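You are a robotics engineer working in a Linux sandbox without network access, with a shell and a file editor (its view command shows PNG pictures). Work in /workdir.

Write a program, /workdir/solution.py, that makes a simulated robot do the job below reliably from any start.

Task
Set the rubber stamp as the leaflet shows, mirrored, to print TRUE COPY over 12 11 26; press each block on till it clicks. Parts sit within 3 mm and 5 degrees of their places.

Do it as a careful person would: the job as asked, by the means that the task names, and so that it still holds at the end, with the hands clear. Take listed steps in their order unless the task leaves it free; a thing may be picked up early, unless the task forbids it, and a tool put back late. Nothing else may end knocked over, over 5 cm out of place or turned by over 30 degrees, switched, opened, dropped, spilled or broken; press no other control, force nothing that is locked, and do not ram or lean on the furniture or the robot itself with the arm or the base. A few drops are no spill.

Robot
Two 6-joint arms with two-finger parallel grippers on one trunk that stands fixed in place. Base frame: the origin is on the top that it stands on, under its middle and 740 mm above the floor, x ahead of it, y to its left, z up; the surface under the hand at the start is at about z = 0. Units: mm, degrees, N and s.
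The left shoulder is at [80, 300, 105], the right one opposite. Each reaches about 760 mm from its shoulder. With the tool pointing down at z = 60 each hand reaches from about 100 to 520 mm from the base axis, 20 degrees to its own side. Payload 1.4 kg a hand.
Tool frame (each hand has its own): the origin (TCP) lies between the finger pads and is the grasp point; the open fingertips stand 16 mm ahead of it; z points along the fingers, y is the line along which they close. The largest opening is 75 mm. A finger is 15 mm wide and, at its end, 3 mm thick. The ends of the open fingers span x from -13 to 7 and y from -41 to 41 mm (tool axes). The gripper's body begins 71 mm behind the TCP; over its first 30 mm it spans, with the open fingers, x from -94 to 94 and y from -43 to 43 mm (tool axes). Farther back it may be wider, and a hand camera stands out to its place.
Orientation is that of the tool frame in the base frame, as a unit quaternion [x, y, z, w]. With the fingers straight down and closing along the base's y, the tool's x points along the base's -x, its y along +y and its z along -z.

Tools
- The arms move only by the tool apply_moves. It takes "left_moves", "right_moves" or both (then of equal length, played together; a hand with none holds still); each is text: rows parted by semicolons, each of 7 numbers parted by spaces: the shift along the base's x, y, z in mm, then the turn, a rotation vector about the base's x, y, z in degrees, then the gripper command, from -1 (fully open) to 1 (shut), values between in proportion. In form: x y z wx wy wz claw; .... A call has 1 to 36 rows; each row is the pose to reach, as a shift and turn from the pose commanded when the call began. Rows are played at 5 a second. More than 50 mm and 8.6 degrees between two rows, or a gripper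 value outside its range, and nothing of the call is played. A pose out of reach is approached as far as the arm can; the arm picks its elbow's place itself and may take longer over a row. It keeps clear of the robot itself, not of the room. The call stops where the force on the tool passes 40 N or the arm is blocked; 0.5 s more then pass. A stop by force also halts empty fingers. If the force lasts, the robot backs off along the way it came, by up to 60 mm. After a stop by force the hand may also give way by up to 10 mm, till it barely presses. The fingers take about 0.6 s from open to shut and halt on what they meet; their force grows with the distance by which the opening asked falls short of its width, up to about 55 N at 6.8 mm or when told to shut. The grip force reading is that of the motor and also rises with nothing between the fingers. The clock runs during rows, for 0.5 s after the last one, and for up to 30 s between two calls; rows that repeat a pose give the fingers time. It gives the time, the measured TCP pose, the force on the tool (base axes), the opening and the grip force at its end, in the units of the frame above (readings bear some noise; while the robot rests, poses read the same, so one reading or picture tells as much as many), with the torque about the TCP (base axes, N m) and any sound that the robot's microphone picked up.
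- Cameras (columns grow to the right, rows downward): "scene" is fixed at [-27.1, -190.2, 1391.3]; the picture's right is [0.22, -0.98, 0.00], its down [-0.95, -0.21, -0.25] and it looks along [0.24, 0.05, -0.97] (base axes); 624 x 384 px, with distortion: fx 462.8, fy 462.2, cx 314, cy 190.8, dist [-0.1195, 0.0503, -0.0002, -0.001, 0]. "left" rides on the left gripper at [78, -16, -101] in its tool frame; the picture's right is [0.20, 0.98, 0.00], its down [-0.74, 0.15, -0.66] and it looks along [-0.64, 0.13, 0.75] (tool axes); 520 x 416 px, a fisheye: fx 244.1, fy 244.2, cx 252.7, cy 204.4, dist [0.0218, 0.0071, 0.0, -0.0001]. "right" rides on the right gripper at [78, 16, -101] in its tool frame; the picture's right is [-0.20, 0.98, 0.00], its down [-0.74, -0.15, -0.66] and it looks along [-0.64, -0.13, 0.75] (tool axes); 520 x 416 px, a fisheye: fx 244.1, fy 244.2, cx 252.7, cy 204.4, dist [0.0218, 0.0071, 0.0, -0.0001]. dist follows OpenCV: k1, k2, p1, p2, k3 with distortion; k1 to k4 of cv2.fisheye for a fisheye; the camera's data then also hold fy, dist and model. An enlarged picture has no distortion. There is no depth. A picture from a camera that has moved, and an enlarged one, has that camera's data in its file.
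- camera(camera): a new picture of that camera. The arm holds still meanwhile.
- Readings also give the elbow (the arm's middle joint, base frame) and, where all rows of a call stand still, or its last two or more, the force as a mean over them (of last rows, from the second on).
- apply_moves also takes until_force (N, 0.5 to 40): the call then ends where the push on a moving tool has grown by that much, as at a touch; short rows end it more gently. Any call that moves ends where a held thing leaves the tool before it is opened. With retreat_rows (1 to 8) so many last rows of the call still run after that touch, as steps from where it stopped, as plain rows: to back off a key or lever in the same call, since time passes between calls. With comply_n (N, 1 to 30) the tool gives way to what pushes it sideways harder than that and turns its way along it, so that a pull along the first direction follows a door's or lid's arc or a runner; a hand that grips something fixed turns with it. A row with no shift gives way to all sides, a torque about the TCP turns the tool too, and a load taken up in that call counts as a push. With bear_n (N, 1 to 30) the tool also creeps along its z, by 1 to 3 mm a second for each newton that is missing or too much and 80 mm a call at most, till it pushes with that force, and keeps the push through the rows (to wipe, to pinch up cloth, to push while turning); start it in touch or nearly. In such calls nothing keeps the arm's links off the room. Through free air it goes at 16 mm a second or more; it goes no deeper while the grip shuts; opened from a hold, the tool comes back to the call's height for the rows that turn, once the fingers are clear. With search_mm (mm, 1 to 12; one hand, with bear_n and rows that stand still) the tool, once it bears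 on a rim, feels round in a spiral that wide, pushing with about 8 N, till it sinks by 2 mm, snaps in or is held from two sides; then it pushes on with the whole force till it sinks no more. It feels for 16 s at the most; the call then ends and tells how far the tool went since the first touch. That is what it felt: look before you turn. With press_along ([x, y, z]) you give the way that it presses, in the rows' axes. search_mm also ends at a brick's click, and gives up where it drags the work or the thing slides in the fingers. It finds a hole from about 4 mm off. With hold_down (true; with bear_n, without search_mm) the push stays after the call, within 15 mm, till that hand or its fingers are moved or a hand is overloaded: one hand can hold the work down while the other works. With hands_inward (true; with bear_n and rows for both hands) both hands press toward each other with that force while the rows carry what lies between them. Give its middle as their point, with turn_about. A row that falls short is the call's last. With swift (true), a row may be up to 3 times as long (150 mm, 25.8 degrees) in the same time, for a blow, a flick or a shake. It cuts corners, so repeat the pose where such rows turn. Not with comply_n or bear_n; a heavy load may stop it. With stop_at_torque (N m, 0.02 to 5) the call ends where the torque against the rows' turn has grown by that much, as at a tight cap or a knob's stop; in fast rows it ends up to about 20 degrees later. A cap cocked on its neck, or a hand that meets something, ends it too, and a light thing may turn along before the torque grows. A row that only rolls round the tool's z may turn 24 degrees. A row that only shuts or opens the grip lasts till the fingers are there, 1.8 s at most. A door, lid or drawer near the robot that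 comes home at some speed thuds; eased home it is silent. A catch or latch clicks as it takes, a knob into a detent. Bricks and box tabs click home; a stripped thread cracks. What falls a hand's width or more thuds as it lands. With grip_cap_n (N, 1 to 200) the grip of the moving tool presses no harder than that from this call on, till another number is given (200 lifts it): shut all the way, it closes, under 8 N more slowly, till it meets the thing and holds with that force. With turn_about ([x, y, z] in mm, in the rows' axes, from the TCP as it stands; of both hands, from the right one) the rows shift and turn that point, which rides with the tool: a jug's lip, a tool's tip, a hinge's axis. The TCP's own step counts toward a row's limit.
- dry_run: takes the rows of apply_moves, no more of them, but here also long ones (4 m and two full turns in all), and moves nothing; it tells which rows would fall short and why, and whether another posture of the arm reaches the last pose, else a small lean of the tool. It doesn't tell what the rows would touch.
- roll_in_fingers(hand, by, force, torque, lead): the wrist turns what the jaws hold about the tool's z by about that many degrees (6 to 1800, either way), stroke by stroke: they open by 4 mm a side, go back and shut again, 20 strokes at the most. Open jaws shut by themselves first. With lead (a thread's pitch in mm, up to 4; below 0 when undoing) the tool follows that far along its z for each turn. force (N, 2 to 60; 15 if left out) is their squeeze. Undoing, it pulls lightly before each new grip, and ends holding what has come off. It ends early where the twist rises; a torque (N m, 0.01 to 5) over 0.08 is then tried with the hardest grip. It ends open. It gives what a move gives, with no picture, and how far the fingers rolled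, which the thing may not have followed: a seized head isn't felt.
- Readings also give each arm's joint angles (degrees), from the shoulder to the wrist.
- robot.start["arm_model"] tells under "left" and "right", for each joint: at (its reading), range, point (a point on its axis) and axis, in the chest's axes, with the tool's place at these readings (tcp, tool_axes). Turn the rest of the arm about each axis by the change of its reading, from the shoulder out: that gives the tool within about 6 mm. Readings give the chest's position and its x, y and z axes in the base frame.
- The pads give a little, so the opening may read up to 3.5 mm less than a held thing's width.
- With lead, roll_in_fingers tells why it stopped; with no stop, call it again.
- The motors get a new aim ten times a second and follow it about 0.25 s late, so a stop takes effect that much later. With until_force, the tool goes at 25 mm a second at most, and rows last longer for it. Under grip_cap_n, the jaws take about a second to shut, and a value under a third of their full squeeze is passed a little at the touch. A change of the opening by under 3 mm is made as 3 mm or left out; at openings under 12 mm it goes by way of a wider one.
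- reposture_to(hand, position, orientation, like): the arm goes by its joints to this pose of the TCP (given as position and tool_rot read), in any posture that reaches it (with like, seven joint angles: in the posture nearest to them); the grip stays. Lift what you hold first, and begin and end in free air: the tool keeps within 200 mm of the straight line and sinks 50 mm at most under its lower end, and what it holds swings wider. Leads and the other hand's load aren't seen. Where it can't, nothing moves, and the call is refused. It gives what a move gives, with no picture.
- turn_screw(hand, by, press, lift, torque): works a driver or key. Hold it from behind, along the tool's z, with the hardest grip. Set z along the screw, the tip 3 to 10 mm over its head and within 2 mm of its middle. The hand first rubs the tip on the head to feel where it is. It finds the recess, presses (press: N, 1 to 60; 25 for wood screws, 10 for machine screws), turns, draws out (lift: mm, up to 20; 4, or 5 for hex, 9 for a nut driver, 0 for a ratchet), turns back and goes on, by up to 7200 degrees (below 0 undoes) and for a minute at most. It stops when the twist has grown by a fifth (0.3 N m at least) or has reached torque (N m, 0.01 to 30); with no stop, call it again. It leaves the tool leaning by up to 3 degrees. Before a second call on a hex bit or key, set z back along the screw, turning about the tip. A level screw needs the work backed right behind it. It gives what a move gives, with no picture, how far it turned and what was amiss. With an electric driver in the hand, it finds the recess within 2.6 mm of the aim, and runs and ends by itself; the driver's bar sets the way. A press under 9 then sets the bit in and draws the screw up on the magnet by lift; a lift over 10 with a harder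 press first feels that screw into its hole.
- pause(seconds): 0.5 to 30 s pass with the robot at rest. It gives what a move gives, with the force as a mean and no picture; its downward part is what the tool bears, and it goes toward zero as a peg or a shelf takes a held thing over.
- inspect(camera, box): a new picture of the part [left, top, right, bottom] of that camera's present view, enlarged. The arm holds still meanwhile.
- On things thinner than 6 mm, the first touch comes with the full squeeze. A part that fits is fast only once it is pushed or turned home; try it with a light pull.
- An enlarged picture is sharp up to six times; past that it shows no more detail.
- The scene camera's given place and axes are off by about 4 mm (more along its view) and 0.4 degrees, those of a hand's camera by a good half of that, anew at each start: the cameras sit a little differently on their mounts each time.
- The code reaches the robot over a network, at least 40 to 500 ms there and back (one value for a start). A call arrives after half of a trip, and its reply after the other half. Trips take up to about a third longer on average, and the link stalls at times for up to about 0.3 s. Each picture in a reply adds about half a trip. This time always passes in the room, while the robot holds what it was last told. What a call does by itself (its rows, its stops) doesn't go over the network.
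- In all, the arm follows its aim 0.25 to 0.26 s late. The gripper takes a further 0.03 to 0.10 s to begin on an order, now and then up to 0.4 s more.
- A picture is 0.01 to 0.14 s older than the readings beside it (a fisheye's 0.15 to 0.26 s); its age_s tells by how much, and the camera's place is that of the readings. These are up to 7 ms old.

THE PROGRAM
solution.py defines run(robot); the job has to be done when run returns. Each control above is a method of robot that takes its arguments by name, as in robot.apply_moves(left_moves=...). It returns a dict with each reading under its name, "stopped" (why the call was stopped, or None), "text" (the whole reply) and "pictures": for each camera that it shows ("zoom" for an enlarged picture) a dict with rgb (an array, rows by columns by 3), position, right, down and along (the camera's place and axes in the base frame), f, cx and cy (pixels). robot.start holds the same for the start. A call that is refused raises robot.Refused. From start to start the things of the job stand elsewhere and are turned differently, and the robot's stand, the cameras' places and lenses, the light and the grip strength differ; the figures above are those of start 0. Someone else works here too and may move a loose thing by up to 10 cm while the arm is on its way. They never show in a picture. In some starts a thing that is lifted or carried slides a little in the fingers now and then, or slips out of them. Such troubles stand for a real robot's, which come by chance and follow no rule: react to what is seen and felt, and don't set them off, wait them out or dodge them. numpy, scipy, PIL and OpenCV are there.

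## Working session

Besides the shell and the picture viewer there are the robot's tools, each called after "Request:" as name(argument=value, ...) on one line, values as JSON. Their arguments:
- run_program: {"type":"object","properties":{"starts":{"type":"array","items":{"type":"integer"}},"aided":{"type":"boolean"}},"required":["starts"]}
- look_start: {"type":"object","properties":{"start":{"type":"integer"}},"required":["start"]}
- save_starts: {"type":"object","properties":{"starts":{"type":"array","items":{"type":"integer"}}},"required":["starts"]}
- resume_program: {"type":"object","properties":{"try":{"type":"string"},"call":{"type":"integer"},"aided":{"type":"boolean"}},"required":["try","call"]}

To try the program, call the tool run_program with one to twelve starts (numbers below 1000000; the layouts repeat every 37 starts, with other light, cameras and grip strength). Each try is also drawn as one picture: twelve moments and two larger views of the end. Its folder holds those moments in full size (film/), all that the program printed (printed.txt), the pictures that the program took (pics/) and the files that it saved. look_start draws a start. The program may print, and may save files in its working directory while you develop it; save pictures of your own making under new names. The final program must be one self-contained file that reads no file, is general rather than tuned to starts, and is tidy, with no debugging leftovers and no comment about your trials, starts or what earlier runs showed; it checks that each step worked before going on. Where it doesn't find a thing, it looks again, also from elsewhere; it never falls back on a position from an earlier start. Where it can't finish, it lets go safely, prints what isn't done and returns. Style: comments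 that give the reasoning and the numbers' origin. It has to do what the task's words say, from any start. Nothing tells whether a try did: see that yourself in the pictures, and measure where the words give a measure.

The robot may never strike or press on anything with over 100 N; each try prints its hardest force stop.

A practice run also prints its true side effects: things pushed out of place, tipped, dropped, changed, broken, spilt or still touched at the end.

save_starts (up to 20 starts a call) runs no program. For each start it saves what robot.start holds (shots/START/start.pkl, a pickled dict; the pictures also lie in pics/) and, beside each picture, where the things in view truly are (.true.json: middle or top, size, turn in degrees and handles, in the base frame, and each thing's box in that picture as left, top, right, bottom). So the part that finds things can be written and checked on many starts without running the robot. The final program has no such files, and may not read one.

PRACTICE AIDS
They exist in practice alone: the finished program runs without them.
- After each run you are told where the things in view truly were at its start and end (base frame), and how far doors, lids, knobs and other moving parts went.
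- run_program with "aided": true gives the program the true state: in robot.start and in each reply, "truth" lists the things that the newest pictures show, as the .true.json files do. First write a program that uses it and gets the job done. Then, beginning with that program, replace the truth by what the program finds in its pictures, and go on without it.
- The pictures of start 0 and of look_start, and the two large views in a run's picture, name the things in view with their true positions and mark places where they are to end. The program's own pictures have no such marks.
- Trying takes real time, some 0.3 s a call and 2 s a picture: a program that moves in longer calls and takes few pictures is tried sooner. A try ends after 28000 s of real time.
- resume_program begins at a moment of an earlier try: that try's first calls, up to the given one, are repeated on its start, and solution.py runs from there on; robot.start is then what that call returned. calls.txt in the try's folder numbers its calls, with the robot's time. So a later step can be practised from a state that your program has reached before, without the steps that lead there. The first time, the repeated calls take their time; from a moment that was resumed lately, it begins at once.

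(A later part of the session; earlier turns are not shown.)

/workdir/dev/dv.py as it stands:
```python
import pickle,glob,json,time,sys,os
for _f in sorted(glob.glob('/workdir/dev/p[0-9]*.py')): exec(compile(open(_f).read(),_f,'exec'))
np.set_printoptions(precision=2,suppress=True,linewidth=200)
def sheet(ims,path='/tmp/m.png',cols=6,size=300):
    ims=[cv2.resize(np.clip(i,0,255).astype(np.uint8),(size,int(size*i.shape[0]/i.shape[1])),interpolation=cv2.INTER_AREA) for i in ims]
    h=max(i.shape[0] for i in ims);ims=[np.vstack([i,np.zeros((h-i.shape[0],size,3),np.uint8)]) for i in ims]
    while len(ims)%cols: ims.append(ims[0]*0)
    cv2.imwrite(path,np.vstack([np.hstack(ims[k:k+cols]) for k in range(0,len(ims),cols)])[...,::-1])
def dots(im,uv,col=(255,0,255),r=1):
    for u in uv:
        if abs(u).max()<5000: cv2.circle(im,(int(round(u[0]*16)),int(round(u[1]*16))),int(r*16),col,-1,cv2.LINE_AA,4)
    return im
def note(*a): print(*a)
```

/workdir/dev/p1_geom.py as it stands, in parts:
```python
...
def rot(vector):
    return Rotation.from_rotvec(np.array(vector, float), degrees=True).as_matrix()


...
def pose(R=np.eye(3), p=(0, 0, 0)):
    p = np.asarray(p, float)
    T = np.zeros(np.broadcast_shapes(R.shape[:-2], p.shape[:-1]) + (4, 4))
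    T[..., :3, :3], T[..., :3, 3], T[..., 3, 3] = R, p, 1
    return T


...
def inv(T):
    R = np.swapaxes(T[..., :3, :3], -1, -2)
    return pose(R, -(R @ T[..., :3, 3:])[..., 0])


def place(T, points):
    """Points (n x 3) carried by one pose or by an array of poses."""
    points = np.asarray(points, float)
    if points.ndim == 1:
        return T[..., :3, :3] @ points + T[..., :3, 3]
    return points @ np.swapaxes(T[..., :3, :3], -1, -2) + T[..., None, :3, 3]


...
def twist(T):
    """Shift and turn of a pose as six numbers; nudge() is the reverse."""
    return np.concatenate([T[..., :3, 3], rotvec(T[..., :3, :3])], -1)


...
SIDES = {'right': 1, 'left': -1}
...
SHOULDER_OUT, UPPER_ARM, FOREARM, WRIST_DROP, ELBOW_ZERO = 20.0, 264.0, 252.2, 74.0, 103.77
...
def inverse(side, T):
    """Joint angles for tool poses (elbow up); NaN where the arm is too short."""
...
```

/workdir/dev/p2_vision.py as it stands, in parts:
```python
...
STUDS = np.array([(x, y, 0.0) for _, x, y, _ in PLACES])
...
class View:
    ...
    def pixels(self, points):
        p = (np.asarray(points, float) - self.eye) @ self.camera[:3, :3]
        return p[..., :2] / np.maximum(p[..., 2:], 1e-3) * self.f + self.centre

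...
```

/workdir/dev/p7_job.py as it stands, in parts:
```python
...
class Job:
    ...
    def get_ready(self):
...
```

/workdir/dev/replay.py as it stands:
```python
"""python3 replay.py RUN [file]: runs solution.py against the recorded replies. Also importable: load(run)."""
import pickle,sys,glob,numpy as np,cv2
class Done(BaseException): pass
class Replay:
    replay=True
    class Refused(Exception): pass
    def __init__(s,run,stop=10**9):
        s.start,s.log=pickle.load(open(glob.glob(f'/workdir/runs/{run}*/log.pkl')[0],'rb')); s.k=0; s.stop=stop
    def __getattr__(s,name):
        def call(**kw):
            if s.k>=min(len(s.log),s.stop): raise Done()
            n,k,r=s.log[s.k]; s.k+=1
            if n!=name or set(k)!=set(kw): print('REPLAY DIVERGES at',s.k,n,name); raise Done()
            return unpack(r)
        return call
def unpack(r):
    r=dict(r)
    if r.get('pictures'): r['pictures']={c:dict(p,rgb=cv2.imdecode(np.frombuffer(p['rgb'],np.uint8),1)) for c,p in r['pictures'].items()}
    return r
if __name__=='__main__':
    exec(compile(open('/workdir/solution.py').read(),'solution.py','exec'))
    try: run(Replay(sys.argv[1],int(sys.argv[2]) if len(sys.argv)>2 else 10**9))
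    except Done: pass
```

```bash
cd /workdir/dev; cat > fr.py <<'E'
exec(open('dv.py').read())
from replay import *
def readT(r,s): return pose(Rotation.from_quat(r[s+'_tool_rot']).as_matrix(), r[s+'_position'])
def series(run):
    R=Replay(run); out={s:[] for s in SIDES}
    cmd={s:readT(R.start,s) for s in SIDES}
    for k,(n,kw,r) in enumerate(R.log):
        if n!='apply_moves': continue
        for s in SIDES:
            if s+'_moves' in kw:
                rows=np.array([[float(v) for v in row.split()] for row in kw[s+'_moves'].split(';')])
                Ts=pose(rot(rows[:,3:6])@cmd[s][:3,:3],cmd[s][:3,3]+rows[:,:3])
                out[s].append((k,inverse(s,np.concatenate([cmd[s][None],Ts])),inverse(s,readT(r,s)),r))
                cmd[s]=Ts[-1]
    return out
E
cat > /tmp/a.py <<'E'
exec(open('fr.py').read())
o=series('011_start0')
for s in SIDES:
    prev=None
    for k,qs,q,r in o[s][:45]:
        print(s,k,len(qs)-1,'q',q.round(0),'dcmd',qs[-1]-qs[0],'read-cmd',q-qs[-1], 'F',r[s+'_wrist_force'])
E
python3 - < /tmp/a.py
```

```text
right 2 10 q [ -0. -30.  95.  80.  90.  -0.] dcmd [ -0.51 -55.84  20.7   -1.11   0.7   -0.62] read-cmd [-0.12  0.42 -0.17  0.31 -0.21 -0.17] F [0.4, 0.2, 1.1]
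right 6 16 q [20.  8. 91. 79. 67. 95.] dcmd [ 20.04  38.38  -4.83  -0.57 -23.36  95.5 ] read-cmd [-0.4  -0.6   0.65 -0.01  0.32 -0.39] F [-2.1, -1.2, -0.5]
right 8 20 q [45.  8. 90. 79. 88.  0.] dcmd [ 24.91  -0.18   0.62  -1.16  21.9  -95.76] read-cmd [-0.25 -0.01 -0.58  0.74 -0.32  0.54] F [-0.4, -0.8, 1.2]
right 9 20 q [ 69.   7.  94.  76. 109. -97.] dcmd [ 24.36  -1.99   3.42  -3.18  21.06 -97.43] read-cmd [-0.35  0.68 -0.47  0.66 -0.56  0.49] F [1.1, 1.2, 0.4]
right 11 21 q [46. 12. 75. 78. 88.  0.] dcmd [-23.74   6.45 -19.08   2.78 -22.2   98.41] read-cmd [ 0.11 -0.37  0.37 -0.33  0.32 -0.44] F [-1.9, -0.9, -1.1]
right 13 11 q [ 34.  10.  81.  78.  64. -68.] dcmd [-11.87  -3.22   6.44   0.37 -23.61 -69.57] read-cmd [ 0.24  0.78 -0.35 -0.    0.58  0.58] F [1.9, 2.0, 0.9]
right 15 18 q [  0. -30.  94.  78.  86.   0.] dcmd [-33.63 -40.12  13.33  -1.08  22.74  69.14] read-cmd [ 0.21  0.48 -0.49  0.42 -0.42 -0.24] F [0.5, 0.9, 1.2]
right 29 15 q [ 80. -10.  78.  78.  87.   1.] dcmd [ 80.04  21.3  -18.33   1.41   0.37   0.48] read-cmd [-0.6  -0.88  1.6  -0.89 -0.24  0.05] F [0.1, -0.2, -2.7]
right 31 16 q [  1.  -8.  75.  79.  87. -90.] dcmd [-79.71   0.88  -1.79   1.4   -0.2  -90.71] read-cmd [ 0.17  0.01  0.33 -0.5   0.33  0.22] F [0.2, 0.2, -2.1]
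right 33 22 q [-22. -22. 117.  60.  95.  20.] dcmd [-23.06 -13.84  42.58 -20.4    8.35 110.71] read-cmd [ 0.38  0.61 -0.54  0.4  -0.18 -0.32] F [1.6, -0.5, 0.0]
right 35 7 q [-28.  -1. 111.  78.  86.   3.] dcmd [ -6.11  22.26  -6.58  18.53  -8.95 -18.7 ] read-cmd [ 0.37 -0.45  0.62 -0.5   0.3   0.45] F [-2.9, 2.8, -1.3]
right 37 2 q [-29.  -1. 111.  78.  86.   2.] dcmd [ 0.12 -1.07  0.76  0.31 -0.02  0.11] read-cmd [ 0.14  0.59 -0.17 -0.37  0.3   0.21] F [0.3, 0.3, -1.3]
right 38 2 q [-28.  -1. 111.  78.  86.   2.] dcmd [ 0.17 -0.52  0.26  0.26 -0.04  0.17] read-cmd [ 0.03  0.89 -0.36 -0.47  0.33  0.11] F [1.1, -0.1, 0.5]
right 39 2 q [-28.  -1. 111.  79.  86.   2.] dcmd [ 0.11  0.12 -0.49  0.37 -0.02  0.11] read-cmd [-0.05  0.91  0.02 -0.41  0.34  0.01] F [0.7, -0.6, -0.9]
right 40 2 q [-29.  -1. 111.  79.  86.   2.] dcmd [-0.34 -0.34  0.66 -0.32  0.07 -0.33] read-cmd [ 0.15  0.73 -0.58 -0.19  0.28  0.12] F [1.1, -0.7, 1.6]
right 41 2 q [-28.  -1. 111.  78.  86.   2.] dcmd [ 0.22  0.36 -0.14 -0.21 -0.04  0.21] read-cmd [-0.    0.39 -0.41 -0.03  0.32 -0.04] F [0.7, -0.7, 1.2]
right 42 25 q [ 26.   4. 103.  71.  86. -93.] dcmd [ 54.34   5.66  -8.98  -7.97   0.38 -96.27] read-cmd [-0.28 -0.35  0.41  0.52 -0.35  0.54] F [-1.6, -1.9, -0.6]
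right 44 2 q [ 26.   4. 103.  71.  86. -94.] dcmd [-0.15 -0.11 -0.76  0.87  0.   -0.15] read-cmd [-0.16 -0.26  0.52 -0.3  -0.23  0.42] F [-0.9, -1.0, -0.4]
right 45 2 q [ 25.   4. 103.  70.  86. -95.] dcmd [-1.7  -0.1   1.39 -1.3   0.01 -1.7 ] read-cmd [ 0.52 -0.22 -0.6   0.38 -0.21  0.7 ] F [-1.4, 0.0, 0.0]
right 46 2 q [ 24.   4. 103.  71.  86. -95.] dcmd [-0.19 -0.23  0.1   0.13  0.   -0.18] read-cmd [ 0.37  0.06 -0.77  0.29 -0.23  0.71] F [-0.2, 0.4, 0.4]
right 47 2 q [ 25.   4. 103.  70.  86. -95.] dcmd [ 1.08  0.76 -0.05 -0.7  -0.    1.08] read-cmd [-0.26 -0.46 -0.59  0.59 -0.2  -0.07] F [0.5, -0.9, 0.8]
right 48 2 q [ 26.   4. 103.  70.  86. -94.] dcmd [ 1.17  0.33 -0.8   0.47 -0.    1.17] read-cmd [-0.31 -0.52  0.22  0.15 -0.3  -0.23] F [-1.0, -1.3, 0.4]
right 49 27 q [ 31.  40.  55.  76. 109.  75.] dcmd [  5.34  35.39 -47.76   6.55  22.86 168.98] read-cmd [-0.21 -0.53  0.09 -0.16 -0.39 -0.36] F [0.2, 0.2, 0.1]
right 51 2 q [ 31.  40.  56.  77. 109.  75.] dcmd [-0.44 -1.32  2.08 -0.96 -0.04 -0.48] read-cmd [-0.    0.93 -1.34  1.01 -0.45  0.02] F [2.1, 0.7, 1.3]
right 52 2 q [ 31.  39.  58.  75. 109.  75.] dcmd [-0.43 -0.67  1.58 -1.1  -0.05 -0.46] read-cmd [ 0.29  1.24 -0.59  0.78 -0.35  0.45] F [3.4, 1.9, 0.9]
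right 53 2 q [ 31.  39.  59.  75. 109.  74.] dcmd [-0.3  -0.56  0.99 -0.56 -0.03 -0.33] read-cmd [ 0.3   1.29 -0.83  1.01 -0.35  0.47] F [2.1, 2.2, 1.0]
right 54 2 q [ 31.  39.  59.  75. 109.  74.] dcmd [-0.01  0.04  0.29 -0.33 -0.   -0.01] read-cmd [ 0.32  1.38 -1.02  1.04 -0.26  0.47] F [2.8, 2.0, -0.1]
right 55 2 q [ 31.  39.  58.  75. 109.  75.] dcmd [ 0.18  0.96 -1.8   0.92  0.02  0.2 ] read-cmd [ 0.14  0.43 -0.18  0.41 -0.34  0.32] F [-0.5, -0.1, -1.3]
right 56 23 q [ 60. -18. 125.  80.  92. -28.] dcmd [  30.09  -57.8    67.96    5.98  -17.68 -102.92] read-cmd [-0.15  0.93 -0.98 -0.06  0.57  0.59] F [2.0, 1.6, 0.3]
right 58 26 q [18. 41. 68. 73. 63. 76.] dcmd [-42.77  61.27 -59.17  -7.22 -28.55 105.14] read-cmd [ 0.2  -1.05  0.97 -0.43  0.39 -0.19] F [-1.3, 0.9, 0.5]
right 60 2 q [17. 42. 67. 74. 63. 76.] dcmd [-0.5   0.45 -1.38  1.15  0.04 -0.54] read-cmd [ 0.19 -0.95  1.16 -0.75  0.36  0.06] F [-4.1, -1.1, -1.0]
right 61 2 q [17. 42. 67. 74. 63. 76.] dcmd [-0.46 -0.23  0.62 -0.19  0.04 -0.5 ] read-cmd [ 0.17 -0.75  0.63 -0.5   0.25  0.21] F [-3.3, -0.6, 0.3]
right 62 2 q [17. 42. 67. 74. 63. 76.] dcmd [ 0.1   0.16  0.4  -0.6  -0.01  0.1 ] read-cmd [ 0.11 -0.91  0.21  0.01  0.33  0.17] F [-2.2, -0.4, 0.0]
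right 63 2 q [17. 41. 68. 73. 63. 76.] dcmd [ 0.2  -0.81  1.7  -0.97 -0.02  0.22] read-cmd [-0.04 -0.22 -0.26  0.36  0.35 -0.01] F [0.9, -0.3, 0.7]
right 64 2 q [17. 41. 68. 72. 63. 76.] dcmd [ 0.26  0.47  0.33 -0.91 -0.02  0.28] read-cmd [-0.13 -0.61 -0.15  0.36  0.38 -0.29] F [-0.3, 0.0, 0.5]
right 65 20 q [ 37.  46.  56.  74.  86. -14.] dcmd [ 19.94   4.86 -12.68   1.79  23.27 -90.08] read-cmd [-0.25 -0.54 -0.08  0.43 -0.4   0.39] F [0.5, -0.4, 0.6]
right 66 19 q [  57.   50.   52.   66.  109. -109.] dcmd [ 20.26   4.05  -3.89  -7.16  23.12 -95.4 ] read-cmd [-0.33 -0.91  0.02  0.02 -0.49  0.36] F [-1.5, -2.3, 0.2]
right 68 20 q [45. 45. 56. 69. 90. -2.] dcmd [-13.19  -7.09   4.93   3.03 -19.69 107.37] read-cmd [ 0.4   1.22 -0.49  0.03  0.71 -0.21] F [1.9, 2.7, 0.5]
right 69 20 q [33. 42. 58. 75. 76. 94.] dcmd [-11.19  -1.48   1.24   5.84 -14.48  96.34] read-cmd [ 0.15 -0.44 -0.05  0.19  0.4  -0.43] F [-3.0, -1.0, -1.9]
right 71 28 q [ 54.  34.  66.  58.  74. -32.] dcmd [  20.97   -8.91    8.3   -17.96   -2.18 -126.84] read-cmd [-0.29  0.97  0.    0.32  0.47  0.44] F [1.8, 3.2, 1.1]
right 73 13 q [ 62.  -3. 108.  61.  93.  30.] dcmd [  8.03 -36.51  41.41   3.48  20.5   63.3 ] read-cmd [-0.26  0.35 -0.31  0.36 -0.49 -0.35] F [1.3, 1.7, 0.7]
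right 75 2 q [ 62.  -3. 109.  60.  93.  30.] dcmd [-0.6   0.08  0.94 -1.09 -0.12 -0.59] read-cmd [ 0.03  0.35 -0.27  0.54 -0.43  0.06] F [1.0, 1.9, 0.4]
right 76 2 q [ 62.  -3. 109.  60.  93.  30.] dcmd [-0.07 -0.31 -0.23  0.53 -0.01 -0.07] read-cmd [ 0.12  0.51 -0.05  0.09 -0.32  0.24] F [0.2, 1.3, 0.2]
right 77 2 q [ 61.  -4. 110.  60.  93.  30.] dcmd [-0.6  -0.87  1.64 -0.84 -0.12 -0.6 ] read-cmd [ 0.13  0.48 -0.24  0.53 -0.18  0.28] F [0.9, 1.4, 0.0]
right 78 2 q [ 61.  -4. 110.  59.  93.  29.] dcmd [-0.28  0.68 -0.2  -0.51 -0.06 -0.28] read-cmd [ 0.13 -0.2   0.05  0.44 -0.18  0.35] F [-0.5, 1.3, 0.2]
left 4 10 q [  0. -30.  95.  80.  89.   0.] dcmd [ -0.54 -54.99  18.52   0.89   0.35  -0.77] read-cmd [ 0.07  0.31 -0.36 -0.49 -0.54  0.13] F [1.0, 0.0, 1.6]
left 16 30 q [  75.   18.   79.   76.  113. -106.] dcmd [  75.03   48.35  -16.02   -4.67   23.48 -106.69] read-cmd [-0.15 -0.58  0.15  0.47 -0.29  0.54] F [-0.3, 1.0, -0.9]
left 18 19 q [ 51.  17.  76.  67.  82. -21.] dcmd [-24.04  -2.26  -3.62  -8.63 -31.85  86.46] read-cmd [ 0.25  1.05  0.37  0.73  0.47 -0.79] F [-1.0, 1.0, -0.9]
left 20 11 q [ 61.  20.  66.  75. 108.  47.] dcmd [ 10.24   4.97 -10.39   9.15  27.12  67.53] read-cmd [-0.18 -0.73  0.69 -0.55 -0.35 -0.38] F [0.5, 0.9, -1.5]
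left 22 16 q [ 46.  24.  63.  79.  70. -53.] dcmd [ -15.35    3.52   -2.85    3.57  -38.66 -100.48] read-cmd [ 0.21 -0.54  0.61 -0.48  0.24  0.46] F [-1.2, 1.0, -0.9]
left 24 14 q [29. -9. 84. 61. 88.  2.] dcmd [-17.33 -34.51  22.65 -19.33  19.12  55.4 ] read-cmd [ 0.08  0.48 -0.28  0.72 -0.82 -0.42] F [0.4, -1.3, 1.2]
left 26 22 q [ 77.  -9.  75.  82.  88. -88.] dcmd [ 49.13   1.14  -9.89  21.88  -0.93 -90.2 ] read-cmd [-0.24 -0.3   0.37 -0.41  0.01  0.15] F [0.1, 0.5, -1.5]
left 28 26 q [ -1. -30.  95.  81.  89.   1.] dcmd [-78.86 -21.82  20.11  -1.72   1.16  90.17] read-cmd [-0.22  0.33 -0.45  0.57 -0.04 -0.76] F [0.3, -1.5, 2.2]
left 104 14 q [78.  8. 97. 74. 90. 37.] dcmd [79.37 39.13  2.24 -6.41  0.61 35.4 ] read-cmd [-0.32 -0.71 -0.48  0.46 -0.21 -0.47] F [0.9, -0.3, 1.1]
left 106 2 q [78.  8. 98. 74. 90. 37.] dcmd [-0.02 -0.33  0.66 -0.34 -0.   -0.02] read-cmd [-0.28 -0.34 -0.39  0.42 -0.22 -0.54] F [0.7, -0.6, 0.6]
left 107 2 q [78.  8. 97. 74. 90. 37.] dcmd [ 0.08 -0.31  0.16  0.15  0.    0.08] read-cmd [-0.23 -0.04 -0.56  0.29 -0.22 -0.49] F [0.7, -0.9, 1.5]
left 108 2 q [78.  8. 99. 74. 90. 38.] dcmd [ 0.56 -0.66  1.14 -0.49  0.    0.56] read-cmd [-0.33  0.53 -0.31  0.48 -0.28 -0.49] F [0.5, -1.2, 0.6]
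left 109 2 q [79.  8. 99. 73. 90. 38.] dcmd [ 0.67  0.49 -0.28 -0.2   0.    0.67] read-cmd [-0.33  0.02  0.    0.34 -0.21 -0.59] F [-0.1, -0.8, 0.4]
left 110 2 q [79.  8. 99. 73. 90. 38.] dcmd [-0.78  0.94 -1.18  0.25 -0.   -0.78] read-cmd [ 0.11 -0.76  1.06  0.2  -0.24  0.1 ] F [-0.6, 1.4, -1.3]
left 111 12 q [ 76.  46.  33.  78.  79. -23.] dcmd [ -3.28  37.6  -63.26   4.59 -11.7  -61.69] read-cmd [ 0.3   0.19 -1.2   0.35  0.5   0.44] F [-1.0, 4.8, -1.3]
left 113 14 q [ 80.  36.  70.  76.  90. -95.] dcmd [  5.23 -11.84  36.24  -2.56  11.87 -71.99] read-cmd [-0.31  1.24 -0.83  0.88 -0.58  0.38] F [0.8, -3.4, 0.0]
left 115 23 q [ 72.   4. 104.  53. 101.  28.] dcmd [ -8.66 -31.21  34.15 -23.34  11.46 123.82] read-cmd [ 0.13  0.72 -0.46  0.7  -0.46 -0.55] F [1.4, -2.5, 1.2]
left 117 13 q [59. 54. 30. 70. 90.  4.] dcmd [-12.69  51.16 -75.36  18.79 -11.53 -24.33] read-cmd [ 0.21 -0.57  0.2  -0.48  0.26  0.31] F [-1.7, 3.7, -0.9]
left 119 11 q [ 37.  39.  57.  69.  72. -47.] dcmd [-22.52 -16.44  29.09  -2.17 -18.5  -51.13] read-cmd [ 0.02  1.55 -1.21  0.94  0.36  0.15] F [2.6, -2.6, 1.9]
left 121 7 q [ 34.  11.  87.  60.  79. -22.] dcmd [ -3.38 -27.95  28.77  -9.22   8.3   26.  ] read-cmd [ 0.18  0.94 -0.48  0.62 -0.58 -0.59] F [2.3, -2.1, 1.5]
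left 123 2 q [ 33.  11.  87.  60.  79. -22.] dcmd [-0.64  1.   -0.8  -0.1  -0.25 -0.59] read-cmd [ 0.16  0.08  0.18  0.77 -0.35 -0.02] F [-0.8, 0.4, -1.9]
left 124 2 q [ 33.  11.  87.  60.  79. -22.] dcmd [ 0.06 -0.04 -0.03  0.05  0.03  0.06] read-cmd [ 0.14  0.13  0.21  0.71 -0.36 -0.05] F [-1.3, 0.8, -0.5]
left 125 2 q [ 33.  11.  87.  59.  79. -22.] dcmd [-0.06 -0.19  1.38 -1.17 -0.03 -0.06] read-cmd [ 0.16  0.23 -0.6   0.71 -0.42 -0.1 ] F [1.2, -0.3, 1.7]
left 126 2 q [ 33.  11.  88.  58.  79. -22.] dcmd [ 0.01  0.61  0.07 -0.68  0.    0.01] read-cmd [ 0.22 -0.37 -0.45  0.79 -0.36  0.03] F [1.2, -0.7, 0.1]
left 127 2 q [ 32.  11.  87.  58.  79. -22.] dcmd [-0.71 -0.08 -0.26  0.45 -0.28 -0.66] read-cmd [ 0.32 -0.15 -0.42  0.54 -0.03  0.38] F [-1.4, 0.0, 0.9]
left 128 7 q [ 21. -18. 114.  68.  71. -48.] dcmd [-11.5  -29.53  26.82  10.85  -8.56 -25.75] read-cmd [ 0.1   0.51 -0.85 -0.38  0.49  0.29] F [0.9, -0.9, 0.3]
left 130 17 q [ 62.  -7. 123.  59. 113. -99.] dcmd [ 41.48  11.28   9.31  -9.83  42.77 -51.63] read-cmd [-0.16 -0.22 -0.44  0.49 -0.36  0.58] F [0.7, -0.7, 0.8]
left 132 19 q [ 23.  16.  80.  63.  77. -32.] dcmd [-39.15  23.61 -43.65   4.74 -37.65  68.25] read-cmd [ 0.35 -0.26  0.06 -0.27  0.52 -0.47] F [-2.7, 0.4, -1.0]
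left 134 10 q [ 43.  19. 101.  76. 106. -39.] dcmd [20.36  3.32 21.15 12.88 30.31 -7.57] read-cmd [-0.46 -0.58 -0.59 -0.45 -0.43  0.09] F [-0.1, 0.6, 0.4]
```

```bash
cd /workdir/dev; cat > /tmp/a.py <<'E'
exec(open('fr.py').read())
def levers(q):
    q2,q3,q4,q5=np.moveaxis(np.radians(q[...,1:5]),-1,0)
    fore=FOREARM*np.cos(q2+q3-math.radians(ELBOW_ZERO)); hand=(WRIST_DROP+70*np.sin(q5))*np.sin(q2+q3+q4)
    return np.stack([0*hand,UPPER_ARM*np.sin(q2)+(2*fore+hand)/3,fore+hand/2,hand,70*np.cos(q5),0*hand],-1)/300
for run in ('011_start0','011_start3','011_start9','011_start22'):
  o=series(run)
  for s in SIDES:
    rows=[[] for _ in range(6)]
    for k,qs,q,r in o[s]:
        if np.isnan(qs).any() or len(qs)<6: continue
        for j in range(6):
            d=np.diff(qs[:,j]); 
            # last monotone stretch
            t=0; sg=0
            for v in d[::-1]:
                if abs(v)<1e-3: continue
                if sg==0: sg=np.sign(v)
                if np.sign(v)!=sg: break
                t+=abs(v)
            if t>3: rows[j].append((sg,levers(q)[j],q[j]-qs[-1,j],abs(d[-2])))
    txt=''
    for j in range(6):
        a=np.array(rows[j])
        if len(a)<6: continue
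        A=np.c_[-a[:,0],np.ones(len(a))]
        if j in(1,2): A=np.c_[A,-a[:,0]*a[:,1],a[:,1]]
        x=np.linalg.lstsq(A,a[:,2],rcond=None)[0]; txt+=f' J{j+1} {x} sd{np.std(a[:,2]-A@x):.2f}'
    print(run,s,len(a),txt)
E
python3 - < /tmp/a.py; grep -n -B3 -A3 TROUBLE ../runs/011_start22/printed.txt | cut -c1-220
```

```text
011_start0 right 23  J1 [ 0.29 -0.04] sd0.12 J2 [ 0.43 -0.03  0.37  0.2 ] sd0.20 J3 [ 5.32  3.54 -5.77 -4.18] sd0.29 J4 [0.26 0.02] sd0.27 J5 [ 0.45 -0.01] sd0.16 J6 [0.37 0.03] sd0.14
011_start0 left 18  J1 [ 0.2  -0.06] sd0.13 J2 [ 0.39 -0.25  0.42  0.64] sd0.21 J3 [-0.37 -0.41  0.82  0.17] sd0.41 J4 [0.47 0.13] sd0.21 J5 [ 0.44 -0.04] sd0.14 J6 [ 0.45 -0.11] sd0.15
011_start3 right 14  J1 [0.33 0.08] sd0.18 J2 [ 0.44 -0.06  0.24  0.16] sd0.28 J3 [ 4.36 -0.98 -4.63  1.16] sd0.56 J4 [0.46 0.13] sd0.13 J5 [0.32 0.01] sd0.18 J6 [0.42 0.1 ] sd0.19
011_start3 left 19  J1 [ 0.38 -0.04] sd0.33 J2 [0.33 0.06 0.56 0.11] sd0.25 J3 [ 1.18 -4.92 -0.95  5.98] sd0.44 J4 [ 0.35 -0.08] sd0.12 J5 [0.7  0.08] sd0.21 J6 [0.49 0.04] sd0.32
011_start9 right 21  J1 [0.33 0.07] sd0.11 J2 [ 0.27 -0.03  0.64  0.12] sd0.23 J3 [-1.31  0.05  2.1   0.06] sd0.33 J4 [0.42 0.1 ] sd0.24 J5 [0.69 0.09] sd0.08 J6 [ 0.41 -0.01] sd0.14
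011_start9 left 15  J1 [0.24 0.04] sd0.14 J2 [0.25 0.01 0.6  0.06] sd0.23 J3 [ 1.84 -0.71 -1.56  1.03] sd0.30 J4 [ 0.66 -0.04] sd0.25 J5 [ 0.42 -0.04] sd0.20 J6 [0.33 0.07] sd0.19
011_start22 right 19  J1 [-0.22 -0.58] sd1.35 J2 [ 1.3   1.64 -2.38 -5.61] sd3.25 J3 [ 42.03  33.44 -48.12 -37.15] sd5.04 J4 [ 1.42 -0.86] sd2.27 J5 [0.69 0.3 ] sd1.39 J6 [ 1.99 -3.96] sd8.69
011_start22 left 19  J1 [0.36 0.08] sd0.26 J2 [ 0.22 -0.25  0.63  0.38] sd0.27 J3 [-5.98 -4.34  7.44  5.17] sd0.38 J4 [ 0.59 -0.01] sd0.27 J5 [ 0.65 -0.  ] sd0.18 J6 [0.55 0.04] sd0.28
104-[72]    learn right [-0.2   6.49 -6.97] 38.7
105-[72] look right [381.94  60.77   7.31]
106-[73]    play right 21 {} off [ 10.38   4.97 -19.31] [-19.08  30.79  -1.12] F [ 0.4 -1.7  0.5] w 35.0 
107:[73] TROUBLE the right arm fell short of its aim
108-[74]    play right 7 {} off [ 0.78 -0.23  0.04] [ 1.19 -1.09  9.78] F [1.6 4.  0.5] w 35.0 
109-[75]    learn right [ 4.84 -0.86  0.52] 16.5
110-[75] look right [280.65 124.64   9.65]
```

```bash
cd /workdir/dev; python3 - <<'E'
import json,glob
print(open('/workdir/shots/0/pics/000_scene.true.json').read()[:1500])
print(glob.glob('/workdir/runs/011_start0/*'))
E
cat kin.py | head -40
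```

```text
{"time_s": 0.0, "things": [{"name": "letter t block", "centre": [208.0, -40.0, 7.0], "size": [15.0, 18.0, 19.0], "yaw": 112.0, "tilt": 90, "foot_top_z": [0.0, 15.0], "box": [280, 215, 287, 223]}, {"name": "letter r block", "centre": [172.0, -115.0, 7.0], "size": [15.0, 18.0, 19.0], "yaw": 178.0, "tilt": 90, "foot_top_z": [0.0, 15.0], "box": [301, 232, 309, 239]}, {"name": "letter u block", "centre": [95.0, 25.0, 7.0], "size": [15.0, 18.0, 19.0], "yaw": -85.0, "tilt": 90, "foot_top_z": [0.0, 15.0], "box": [250, 247, 257, 253]}, {"name": "letter e block", "centre": [322.0, -429.0, 7.0], "size": [15.0, 18.0, 19.0], "yaw": -53.0, "tilt": 90, "foot_top_z": [0.0, 15.0], "box": [411, 207, 419, 215]}, {"name": "letter c block", "centre": [452.0, 74.0, 7.0], "size": [15.0, 18.0, 19.0], "yaw": 176.0, "tilt": 90, "foot_top_z": [0.0, 15.0], "box": [263, 134, 271, 142]}, {"name": "letter o block", "centre": [400.0, 30.0, 7.0], "size": [15.0, 18.0, 19.0], "yaw": -119.0, "tilt": 90, "foot_top_z": [0.0, 15.0], "box": [273, 151, 280, 160]}, {"name": "letter p block", "centre": [420.0, -42.0, 7.0], "size": [15.0, 18.0, 19.0], "yaw": -179.0, "tilt": 90, "foot_top_z": [0.0, 15.0], "box": [297, 150, 304, 158]}, {"name": "letter y block", "centre": [351.0, -199.0, 7.0], "size": [15.0, 18.0, 19.0], "yaw": -111.0, "tilt": 90, "foot_top_z": [0.0, 15.0], "box": [340, 181, 349, 190]}, {"name": "figure one block", "centre": [215.0, -364.0, 7.0], "size": [15.0, 18.0, 19.0], "yaw": 7.0, "tilt": 90, "foot_
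['/workdir/runs/011_start0/film', '/workdir/runs/011_start0/calls.txt', '/workdir/runs/011_start0/solution.py', '/workdir/runs/011_start0/printed.txt', '/workdir/runs/011_start0/pics', '/workdir/runs/011_start0/log.pkl', '/workdir/runs/011_start0/film.png']
exec(open('dv.py').read())
quiet=True
def note(*a):
    if not quiet: print(*a)
class Fake: pass
NAMES={'one':'1','two':'2','six':'6'}
def setup(st):
    f=Fake(); f.start=pickle.load(open(f'../shots/{st}/start.pkl','rb')); job=Job(f)
    things={}
    for c in ('scene','left','right'):
        for t in json.load(open(f'../shots/{st}/pics/000_{c}.true.json'))['things']: things[t['name'],tuple(t['centre'])]=t
    for t in things.values():
        c=t['centre']
        if t['name']=='stamp mount': job.room.mount=flat(c[0],c[1],t['yaw'],82)
        elif t['name']=='leaflet': job.room.leaflet=flat(c[0],c[1],t['yaw'])
        elif 'block' in t['name']:
            b=Block(c); b.T=pose(spin(2,t['yaw']+180)@spin(1,-90),(c[0],c[1],7.5)); b.known=True
            w=t['name'].split()[1]; b.true=NAMES.get(w,w.upper()); job.room.blocks.append(b)
    job.bare[:]=(job.room.distance(CELLS+[0,0,30])>5)&(CELLS[:,0]<700)
    for a in job.arms: a.read_q=REST.copy()
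    return job
def go(arm,T,loaded=False,without=None):
    q=inverse(arm.side,T); arm.other.read_q=REST.copy(); arm.load=loaded or None
    w=arm.route(arm.q,q,loaded); arm.load=None
    if w is None: raise Trouble('noway '+arm.side+str(arm.q.round())+str(q.round()))
    arm.read_q=q
def sim(st):
    job=setup(st); room=job.room; n=0; fails=[]; t=time.time()
    for index,(g,*_) in enumerate(PLACES):
        final=setting_grips(job.arms,room.mount,index)
        if not final: fails.append(('nofinal',index)); continue
        for it in range(40):
            c=[b for b in room.blocks if b.glyph==g] or sorted([b for b in room.blocks if b.glyph is None and b.failures<1],key=lambda b:b.at[1])
            if not c: fails.append(('none',g)); break
            b=c[0]
            try:
                if b.glyph==g:
                    u=usable(final,b)
                    if u:
                        go(u[0].arm,shifted(b.T@u[0].T,HOVER*UP)); room.blocks.remove(b)
```

```bash
cd /workdir/dev; cat > /tmp/a.py <<'E'
exec(open('fr.py').read())
o=series('011_start22')
for k,qs,q,r in o['right']:
    if 66<=k<=82: print(k,len(qs)-1,'cmd',qs[-1].round(1),'read-cmd',q-qs[-1], 'F',r['right_wrist_force'])
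    if k==72: print(r['text']); print(qs.round(0))
E
python3 - < /tmp/a.py
```

```text
66 2 cmd [19.2 42.4 67.4 75.7 65.6 77.4] read-cmd [ 0.22 -0.37 -0.73  0.26  0.25  0.44] F [-0.3, 0.3, -0.2]
67 2 cmd [19.4 41.6 69.  74.7 65.6 77.6] read-cmd [-0.    0.23 -0.79  0.74  0.28  0.15] F [1.5, 0.1, 0.4]
68 2 cmd [19.7 42.1 69.3 73.8 65.5 77.9] read-cmd [-0.11 -0.21 -0.9   0.94  0.24 -0.04] F [1.0, 0.0, 1.7]
69 21 cmd [ 41.4  42.7  57.6  73.7  86.  -25.4] read-cmd [-0.29 -0.63  0.48 -0.01 -0.64  0.31] F [-2.1, -2.6, -1.7]
70 20 cmd [  58.3   41.2   63.5   72.9  101.7 -108.4] read-cmd [-0.34  0.42  0.11  0.29 -0.26  0.15] F [2.3, 2.1, 0.5]
72 21 cmd [64.1  nan  nan  nan 98.4 16.7] read-cmd [ -1.38    nan    nan    nan   1.16 -22.56] F [0.4, -1.7, 0.5]
time: 161.9
left_position: [251.5, 295.3, 274.9]
left_tool_rot: [0.002, 0.947, -0.001, 0.321]
left_wrist_force: [0.3, -0.7, 0.7]
left_ft_torque: [-0.01, 0.03, 0.03]
left_width: 35.0
left_finger_force: 0.0
left_joint angles: [2.1, -30.5, 0.0, 94.9, 78.3, 91.1, 1.5]
left_elbow: [-54.0, 304.1, 331.9]
right_position: [321.2, 137.0, 102.7]
right_tool_rot: [-0.545, 0.821, 0.0, 0.173]
right_wrist_force: [0.4, -1.7, 0.5]
right_ft_torque: [0.0, -0.04, 0.02]
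right_width: 35.0
right_finger_force: 0.0
right_joint angles: [62.7, 60.6, 0.0, 17.9, 83.9, 99.5, -5.9]
right_elbow: [175.0, -77.9, 234.8]
right hand out of reach, approached as far as the arm can: row 17 (row 17: the arm can't take that pose from this posture; short by 6.0 mm and 3.0 degrees)
right joints allow a turn about the tool's z of: [120.0, -110.0]
chest position: [-0.1, -0.0, 105.0]
chest axes: [[1.0, 0.0, 0.0], [0.0, 1.0, 0.0], [0.0, 0.0, 1.0]]
[[  58.   41.   64.   73.  102. -108.]
 [  59.   42.   61.   73.  102. -102.]
 [  59.   43.   59.   74.  102.  -96.]
 [  59.   44.   56.   74.  101.  -90.]
 [  60.   45.   54.   75.  101.  -83.]
 [  60.   46.   52.   75.  101.  -77.]
 [  60.   47.   49.   76.  101.  -71.]
 [  60.   49.   46.   76.  101.  -65.]
 [  61.   50.   44.   77.  101.  -58.]
 [  61.   51.   41.   77.  101.  -52.]
 [  61.   52.   38.   78.  101.  -46.]
 [  62.   54.   35.   79.  100.  -40.]
 [  62.   55.   31.   80.  100.  -33.]
 [  62.   57.   27.   81.  100.  -27.]
 [  62.   59.   23.   83.  100.  -21.]
 [  63.   nan   nan   nan  100.  -15.]
 [  63.   nan   nan   nan   99.   -8.]
 [  63.   nan   nan   nan   99.   -2.]
 [  64.   nan   nan   nan   99.    4.]
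 [  64.   nan   nan   nan   99.   10.]
 [  64.   nan   nan   nan   98.   17.]
 [  64.   nan   nan   nan   98.   17.]]
73 7 cmd [65.5 45.5 51.  71.8 97.6 55.5] read-cmd [ -2.51   2.25  -1.24   2.98  -0.95 -23.78] F [1.6, 4.0, 0.5]
75 13 cmd [ 62.    nan   nan   nan  70.  -18.7] read-cmd [ -0.41    nan    nan    nan   2.86 -22.32] F [-0.6, -0.7, -1.4]
77 15 cmd [ 54.2   1.4 108.   68.5  62.5 -59.4] read-cmd [ -3.1   -5.58   6.37   1.19   3.51 -24.39] F [0.7, 1.6, 0.3]
79 11 cmd [ 87.6  32.9  73.4  75.1  98.2 -72.2] read-cmd [ -0.97 -11.86  19.9   -8.97   2.54 -22.14] F [1.7, -1.2, -0.2]
81 9 cmd [ 65.2  15.7  79.9  83.7  63.1 -63.9] read-cmd [ -2.33  -7.14  10.78  -2.38   3.74 -24.55] F [0.2, 0.7, -0.7]
```

```bash
cd /workdir/dev; cat > /tmp/a.py <<'E'
exec(open('dv.py').read())
from replay import *
R=Replay('011_start9')
ims=[]
for k in (7,10,17,19,21,23):
    n,kw,r=R.log[k]; print(k,n,kw); ims.append(unpack(r)['pictures']['zoom']['rgb']); print(ims[-1].shape)
sheet(ims,cols=3,size=500)
for t in json.load(open('../shots/9/pics/000_scene.true.json'))['things']: print(t['name'],t['centre'],t['yaw'])
E
python3 - < /tmp/a.py
```

```text
7 inspect {'camera': 'right', 'box': [110, 0, 397, 287]}
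(520, 520, 3)
10 inspect {'camera': 'right', 'box': [139, 4, 373, 237]}
(520, 520, 3)
17 inspect {'camera': 'left', 'box': [109, 0, 368, 260]}
(520, 520, 3)
19 inspect {'camera': 'left', 'box': [129, 0, 425, 296]}
(520, 520, 3)
21 inspect {'camera': 'left', 'box': [161, 0, 416, 255]}
(520, 520, 3)
23 inspect {'camera': 'left', 'box': [149, 0, 422, 273]}
(520, 520, 3)
letter t block [370.0, -247.0, 7.0] 48.0
letter r block [414.0, 81.0, 7.0] 88.0
letter u block [325.0, 55.0, 7.0] -102.0
letter e block [257.0, 31.0, 7.0] 146.0
letter c block [499.0, -200.0, 7.0] -119.0
letter o block [149.0, 14.0, 7.0] 138.0
letter p block [313.0, -280.0, 7.0] 128.0
letter y block [168.0, -224.0, 7.0] -12.0
figure one block [489.0, -89.0, 7.0] -152.0
figure two block [272.0, 199.0, 7.0] 11.0
figure one block [399.0, -292.0, 7.0] 73.0
figure one block [335.0, -327.0, 7.0] 153.0
figure two block [392.0, -84.0, 7.0] 16.0
figure six block [223.0, -245.0, 7.0] 52.0
stamp mount [296.0, -143.0, 51.0] -77.0
leaflet [613.0, -18.0, 133.0] -78.0
```

View /tmp/m.png

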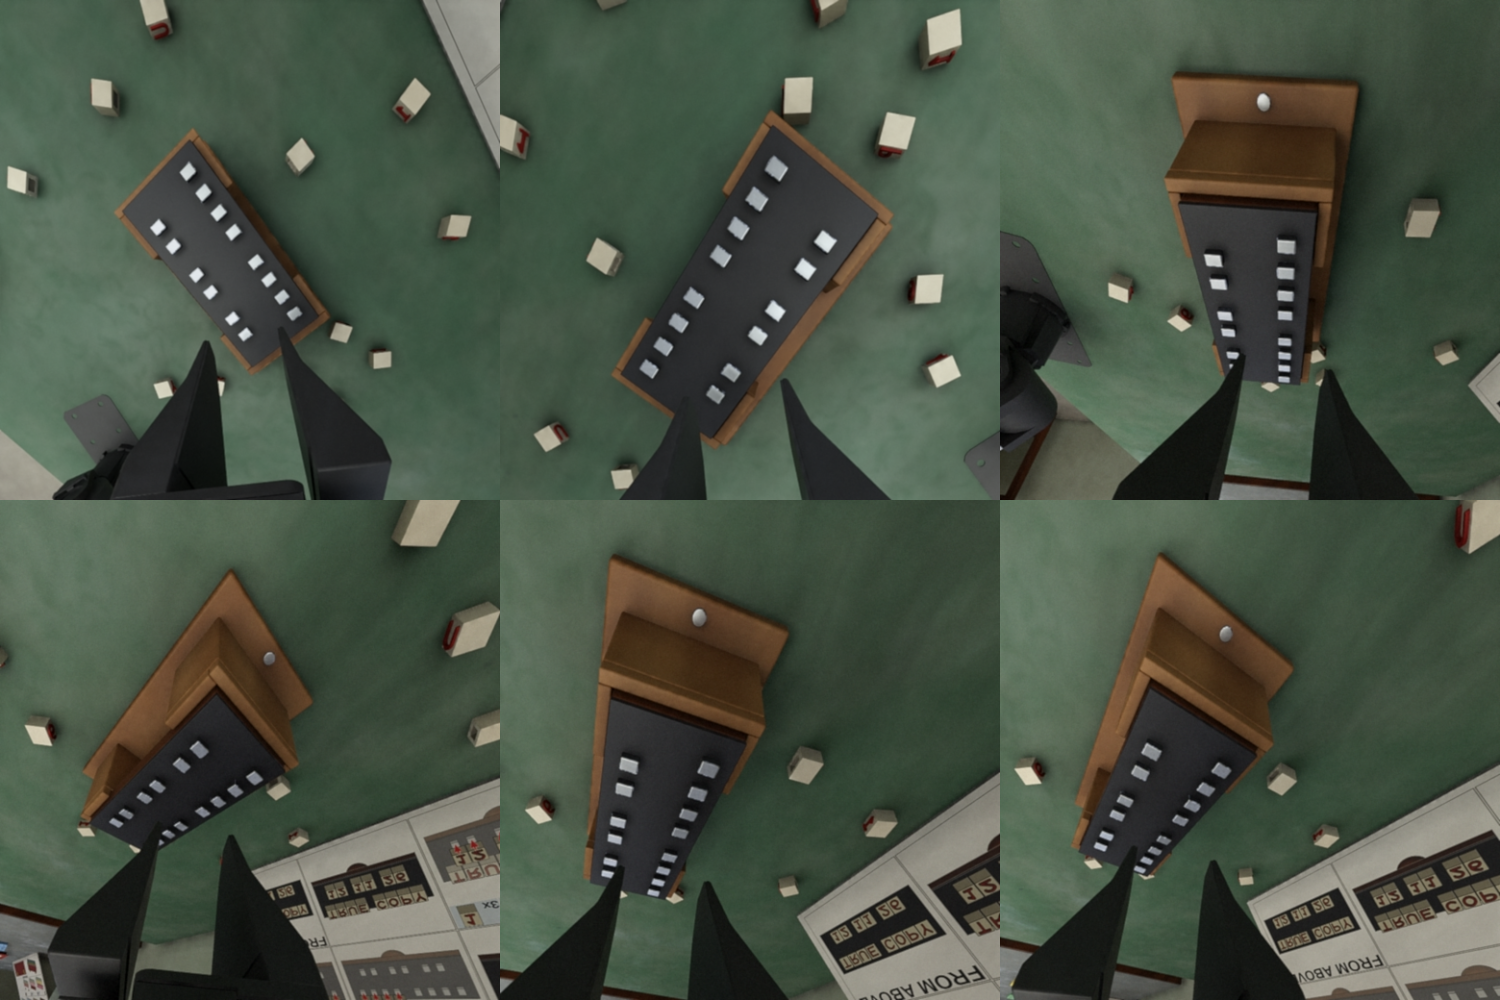

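```bash
cd /workdir/dev; cat > /tmp/a.py <<'E'
exec(open('dv.py').read())
from replay import *
R=Replay('011_start9',34)
def note(*a): pass
ims=[]
_s=search_studs; _f=fit_mount
def search_studs(view,mount,span,turn):
    m=_s(view,mount,span,turn)
    f=_f(view,m,set(),(20,20,20,6,6,6)); f=_f(view,f.T,set(),(20,20,20,6,6,6))
    im=np.ascontiguousarray(view.rgb.astype(np.uint8)); im[view.covered]//=2
    dots(im,view.pixels(place(mount,STUDS+[0,0,6])),(255,255,0),2); dots(im,view.pixels(place(m,STUDS+[0,0,6])),(255,0,255),2); dots(im,view.pixels(place(f.T,STUDS+[0,0,6])),(255,0,0),1.5); ims.append(im)
    print(twist(inv(mount)@m),twist(inv(mount)@f.T),f.support)
    return m
try: Job(R).get_ready()
except Done: pass
sheet(ims[4:10],cols=3,size=500)
E
python3 - < /tmp/a.py
```

```text
[-12.22 -14.44   0.     0.     0.    -0.67] [-10.16 -12.1   -4.38  -0.7    0.54  -0.53] 0.9872448979591837
[ 1.56 -0.67  0.    0.    0.   -0.44] [4.08 1.68 0.04 1.27 0.9  0.2 ] 0.9464285714285714
[ 1.11  1.11  0.    0.    0.   -1.67] [ 2.14  0.99 -0.26 -0.3   0.53 -0.11] 0.8852040816326531
[-3.56 -0.44  0.    0.    0.   -1.22] [-0.47 -0.82 -0.19 -0.81 -0.26 -0.26] 0.9498680738786279
[ 26.89 -12.     0.     0.     0.    -1.33] [ 18.72 -11.93   7.16  -2.67   2.56  -3.49] 0.41714285714285715
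[ 27.56  33.78   0.     0.     0.   172.67] [ 18.55  21.79  11.6   -3.9    6.91 169.66] 0.30718954248366015
[27.33 -5.78  0.    0.    0.   -1.56] [14.65 -7.92 10.68  1.69  3.34 -0.95] 0.29838709677419356
[ 12.44  -6.     0.     0.     0.   174.89] [   2.04   -9.35    9.67   -5.24    7.48 -179.75] 0.34183673469387754
[27.33 -8.    0.    0.    0.   -0.  ] [18.23 -8.87  8.06 -2.61  2.97 -2.83] 0.37275064267352187
[26.44 -8.89  0.    0.    0.    0.  ] [18.35 -9.57  6.99 -2.91  2.48 -3.11] 0.39617486338797814
[25.78 -8.89  0.    0.    0.   -0.22] [17.7  -9.76  7.06 -2.39  2.87 -3.19] 0.371900826446281
[26.22 -9.11  0.    0.    0.    0.44] [17.89 -9.59  7.21 -2.56  2.76 -3.05] 0.3691460055096419
```

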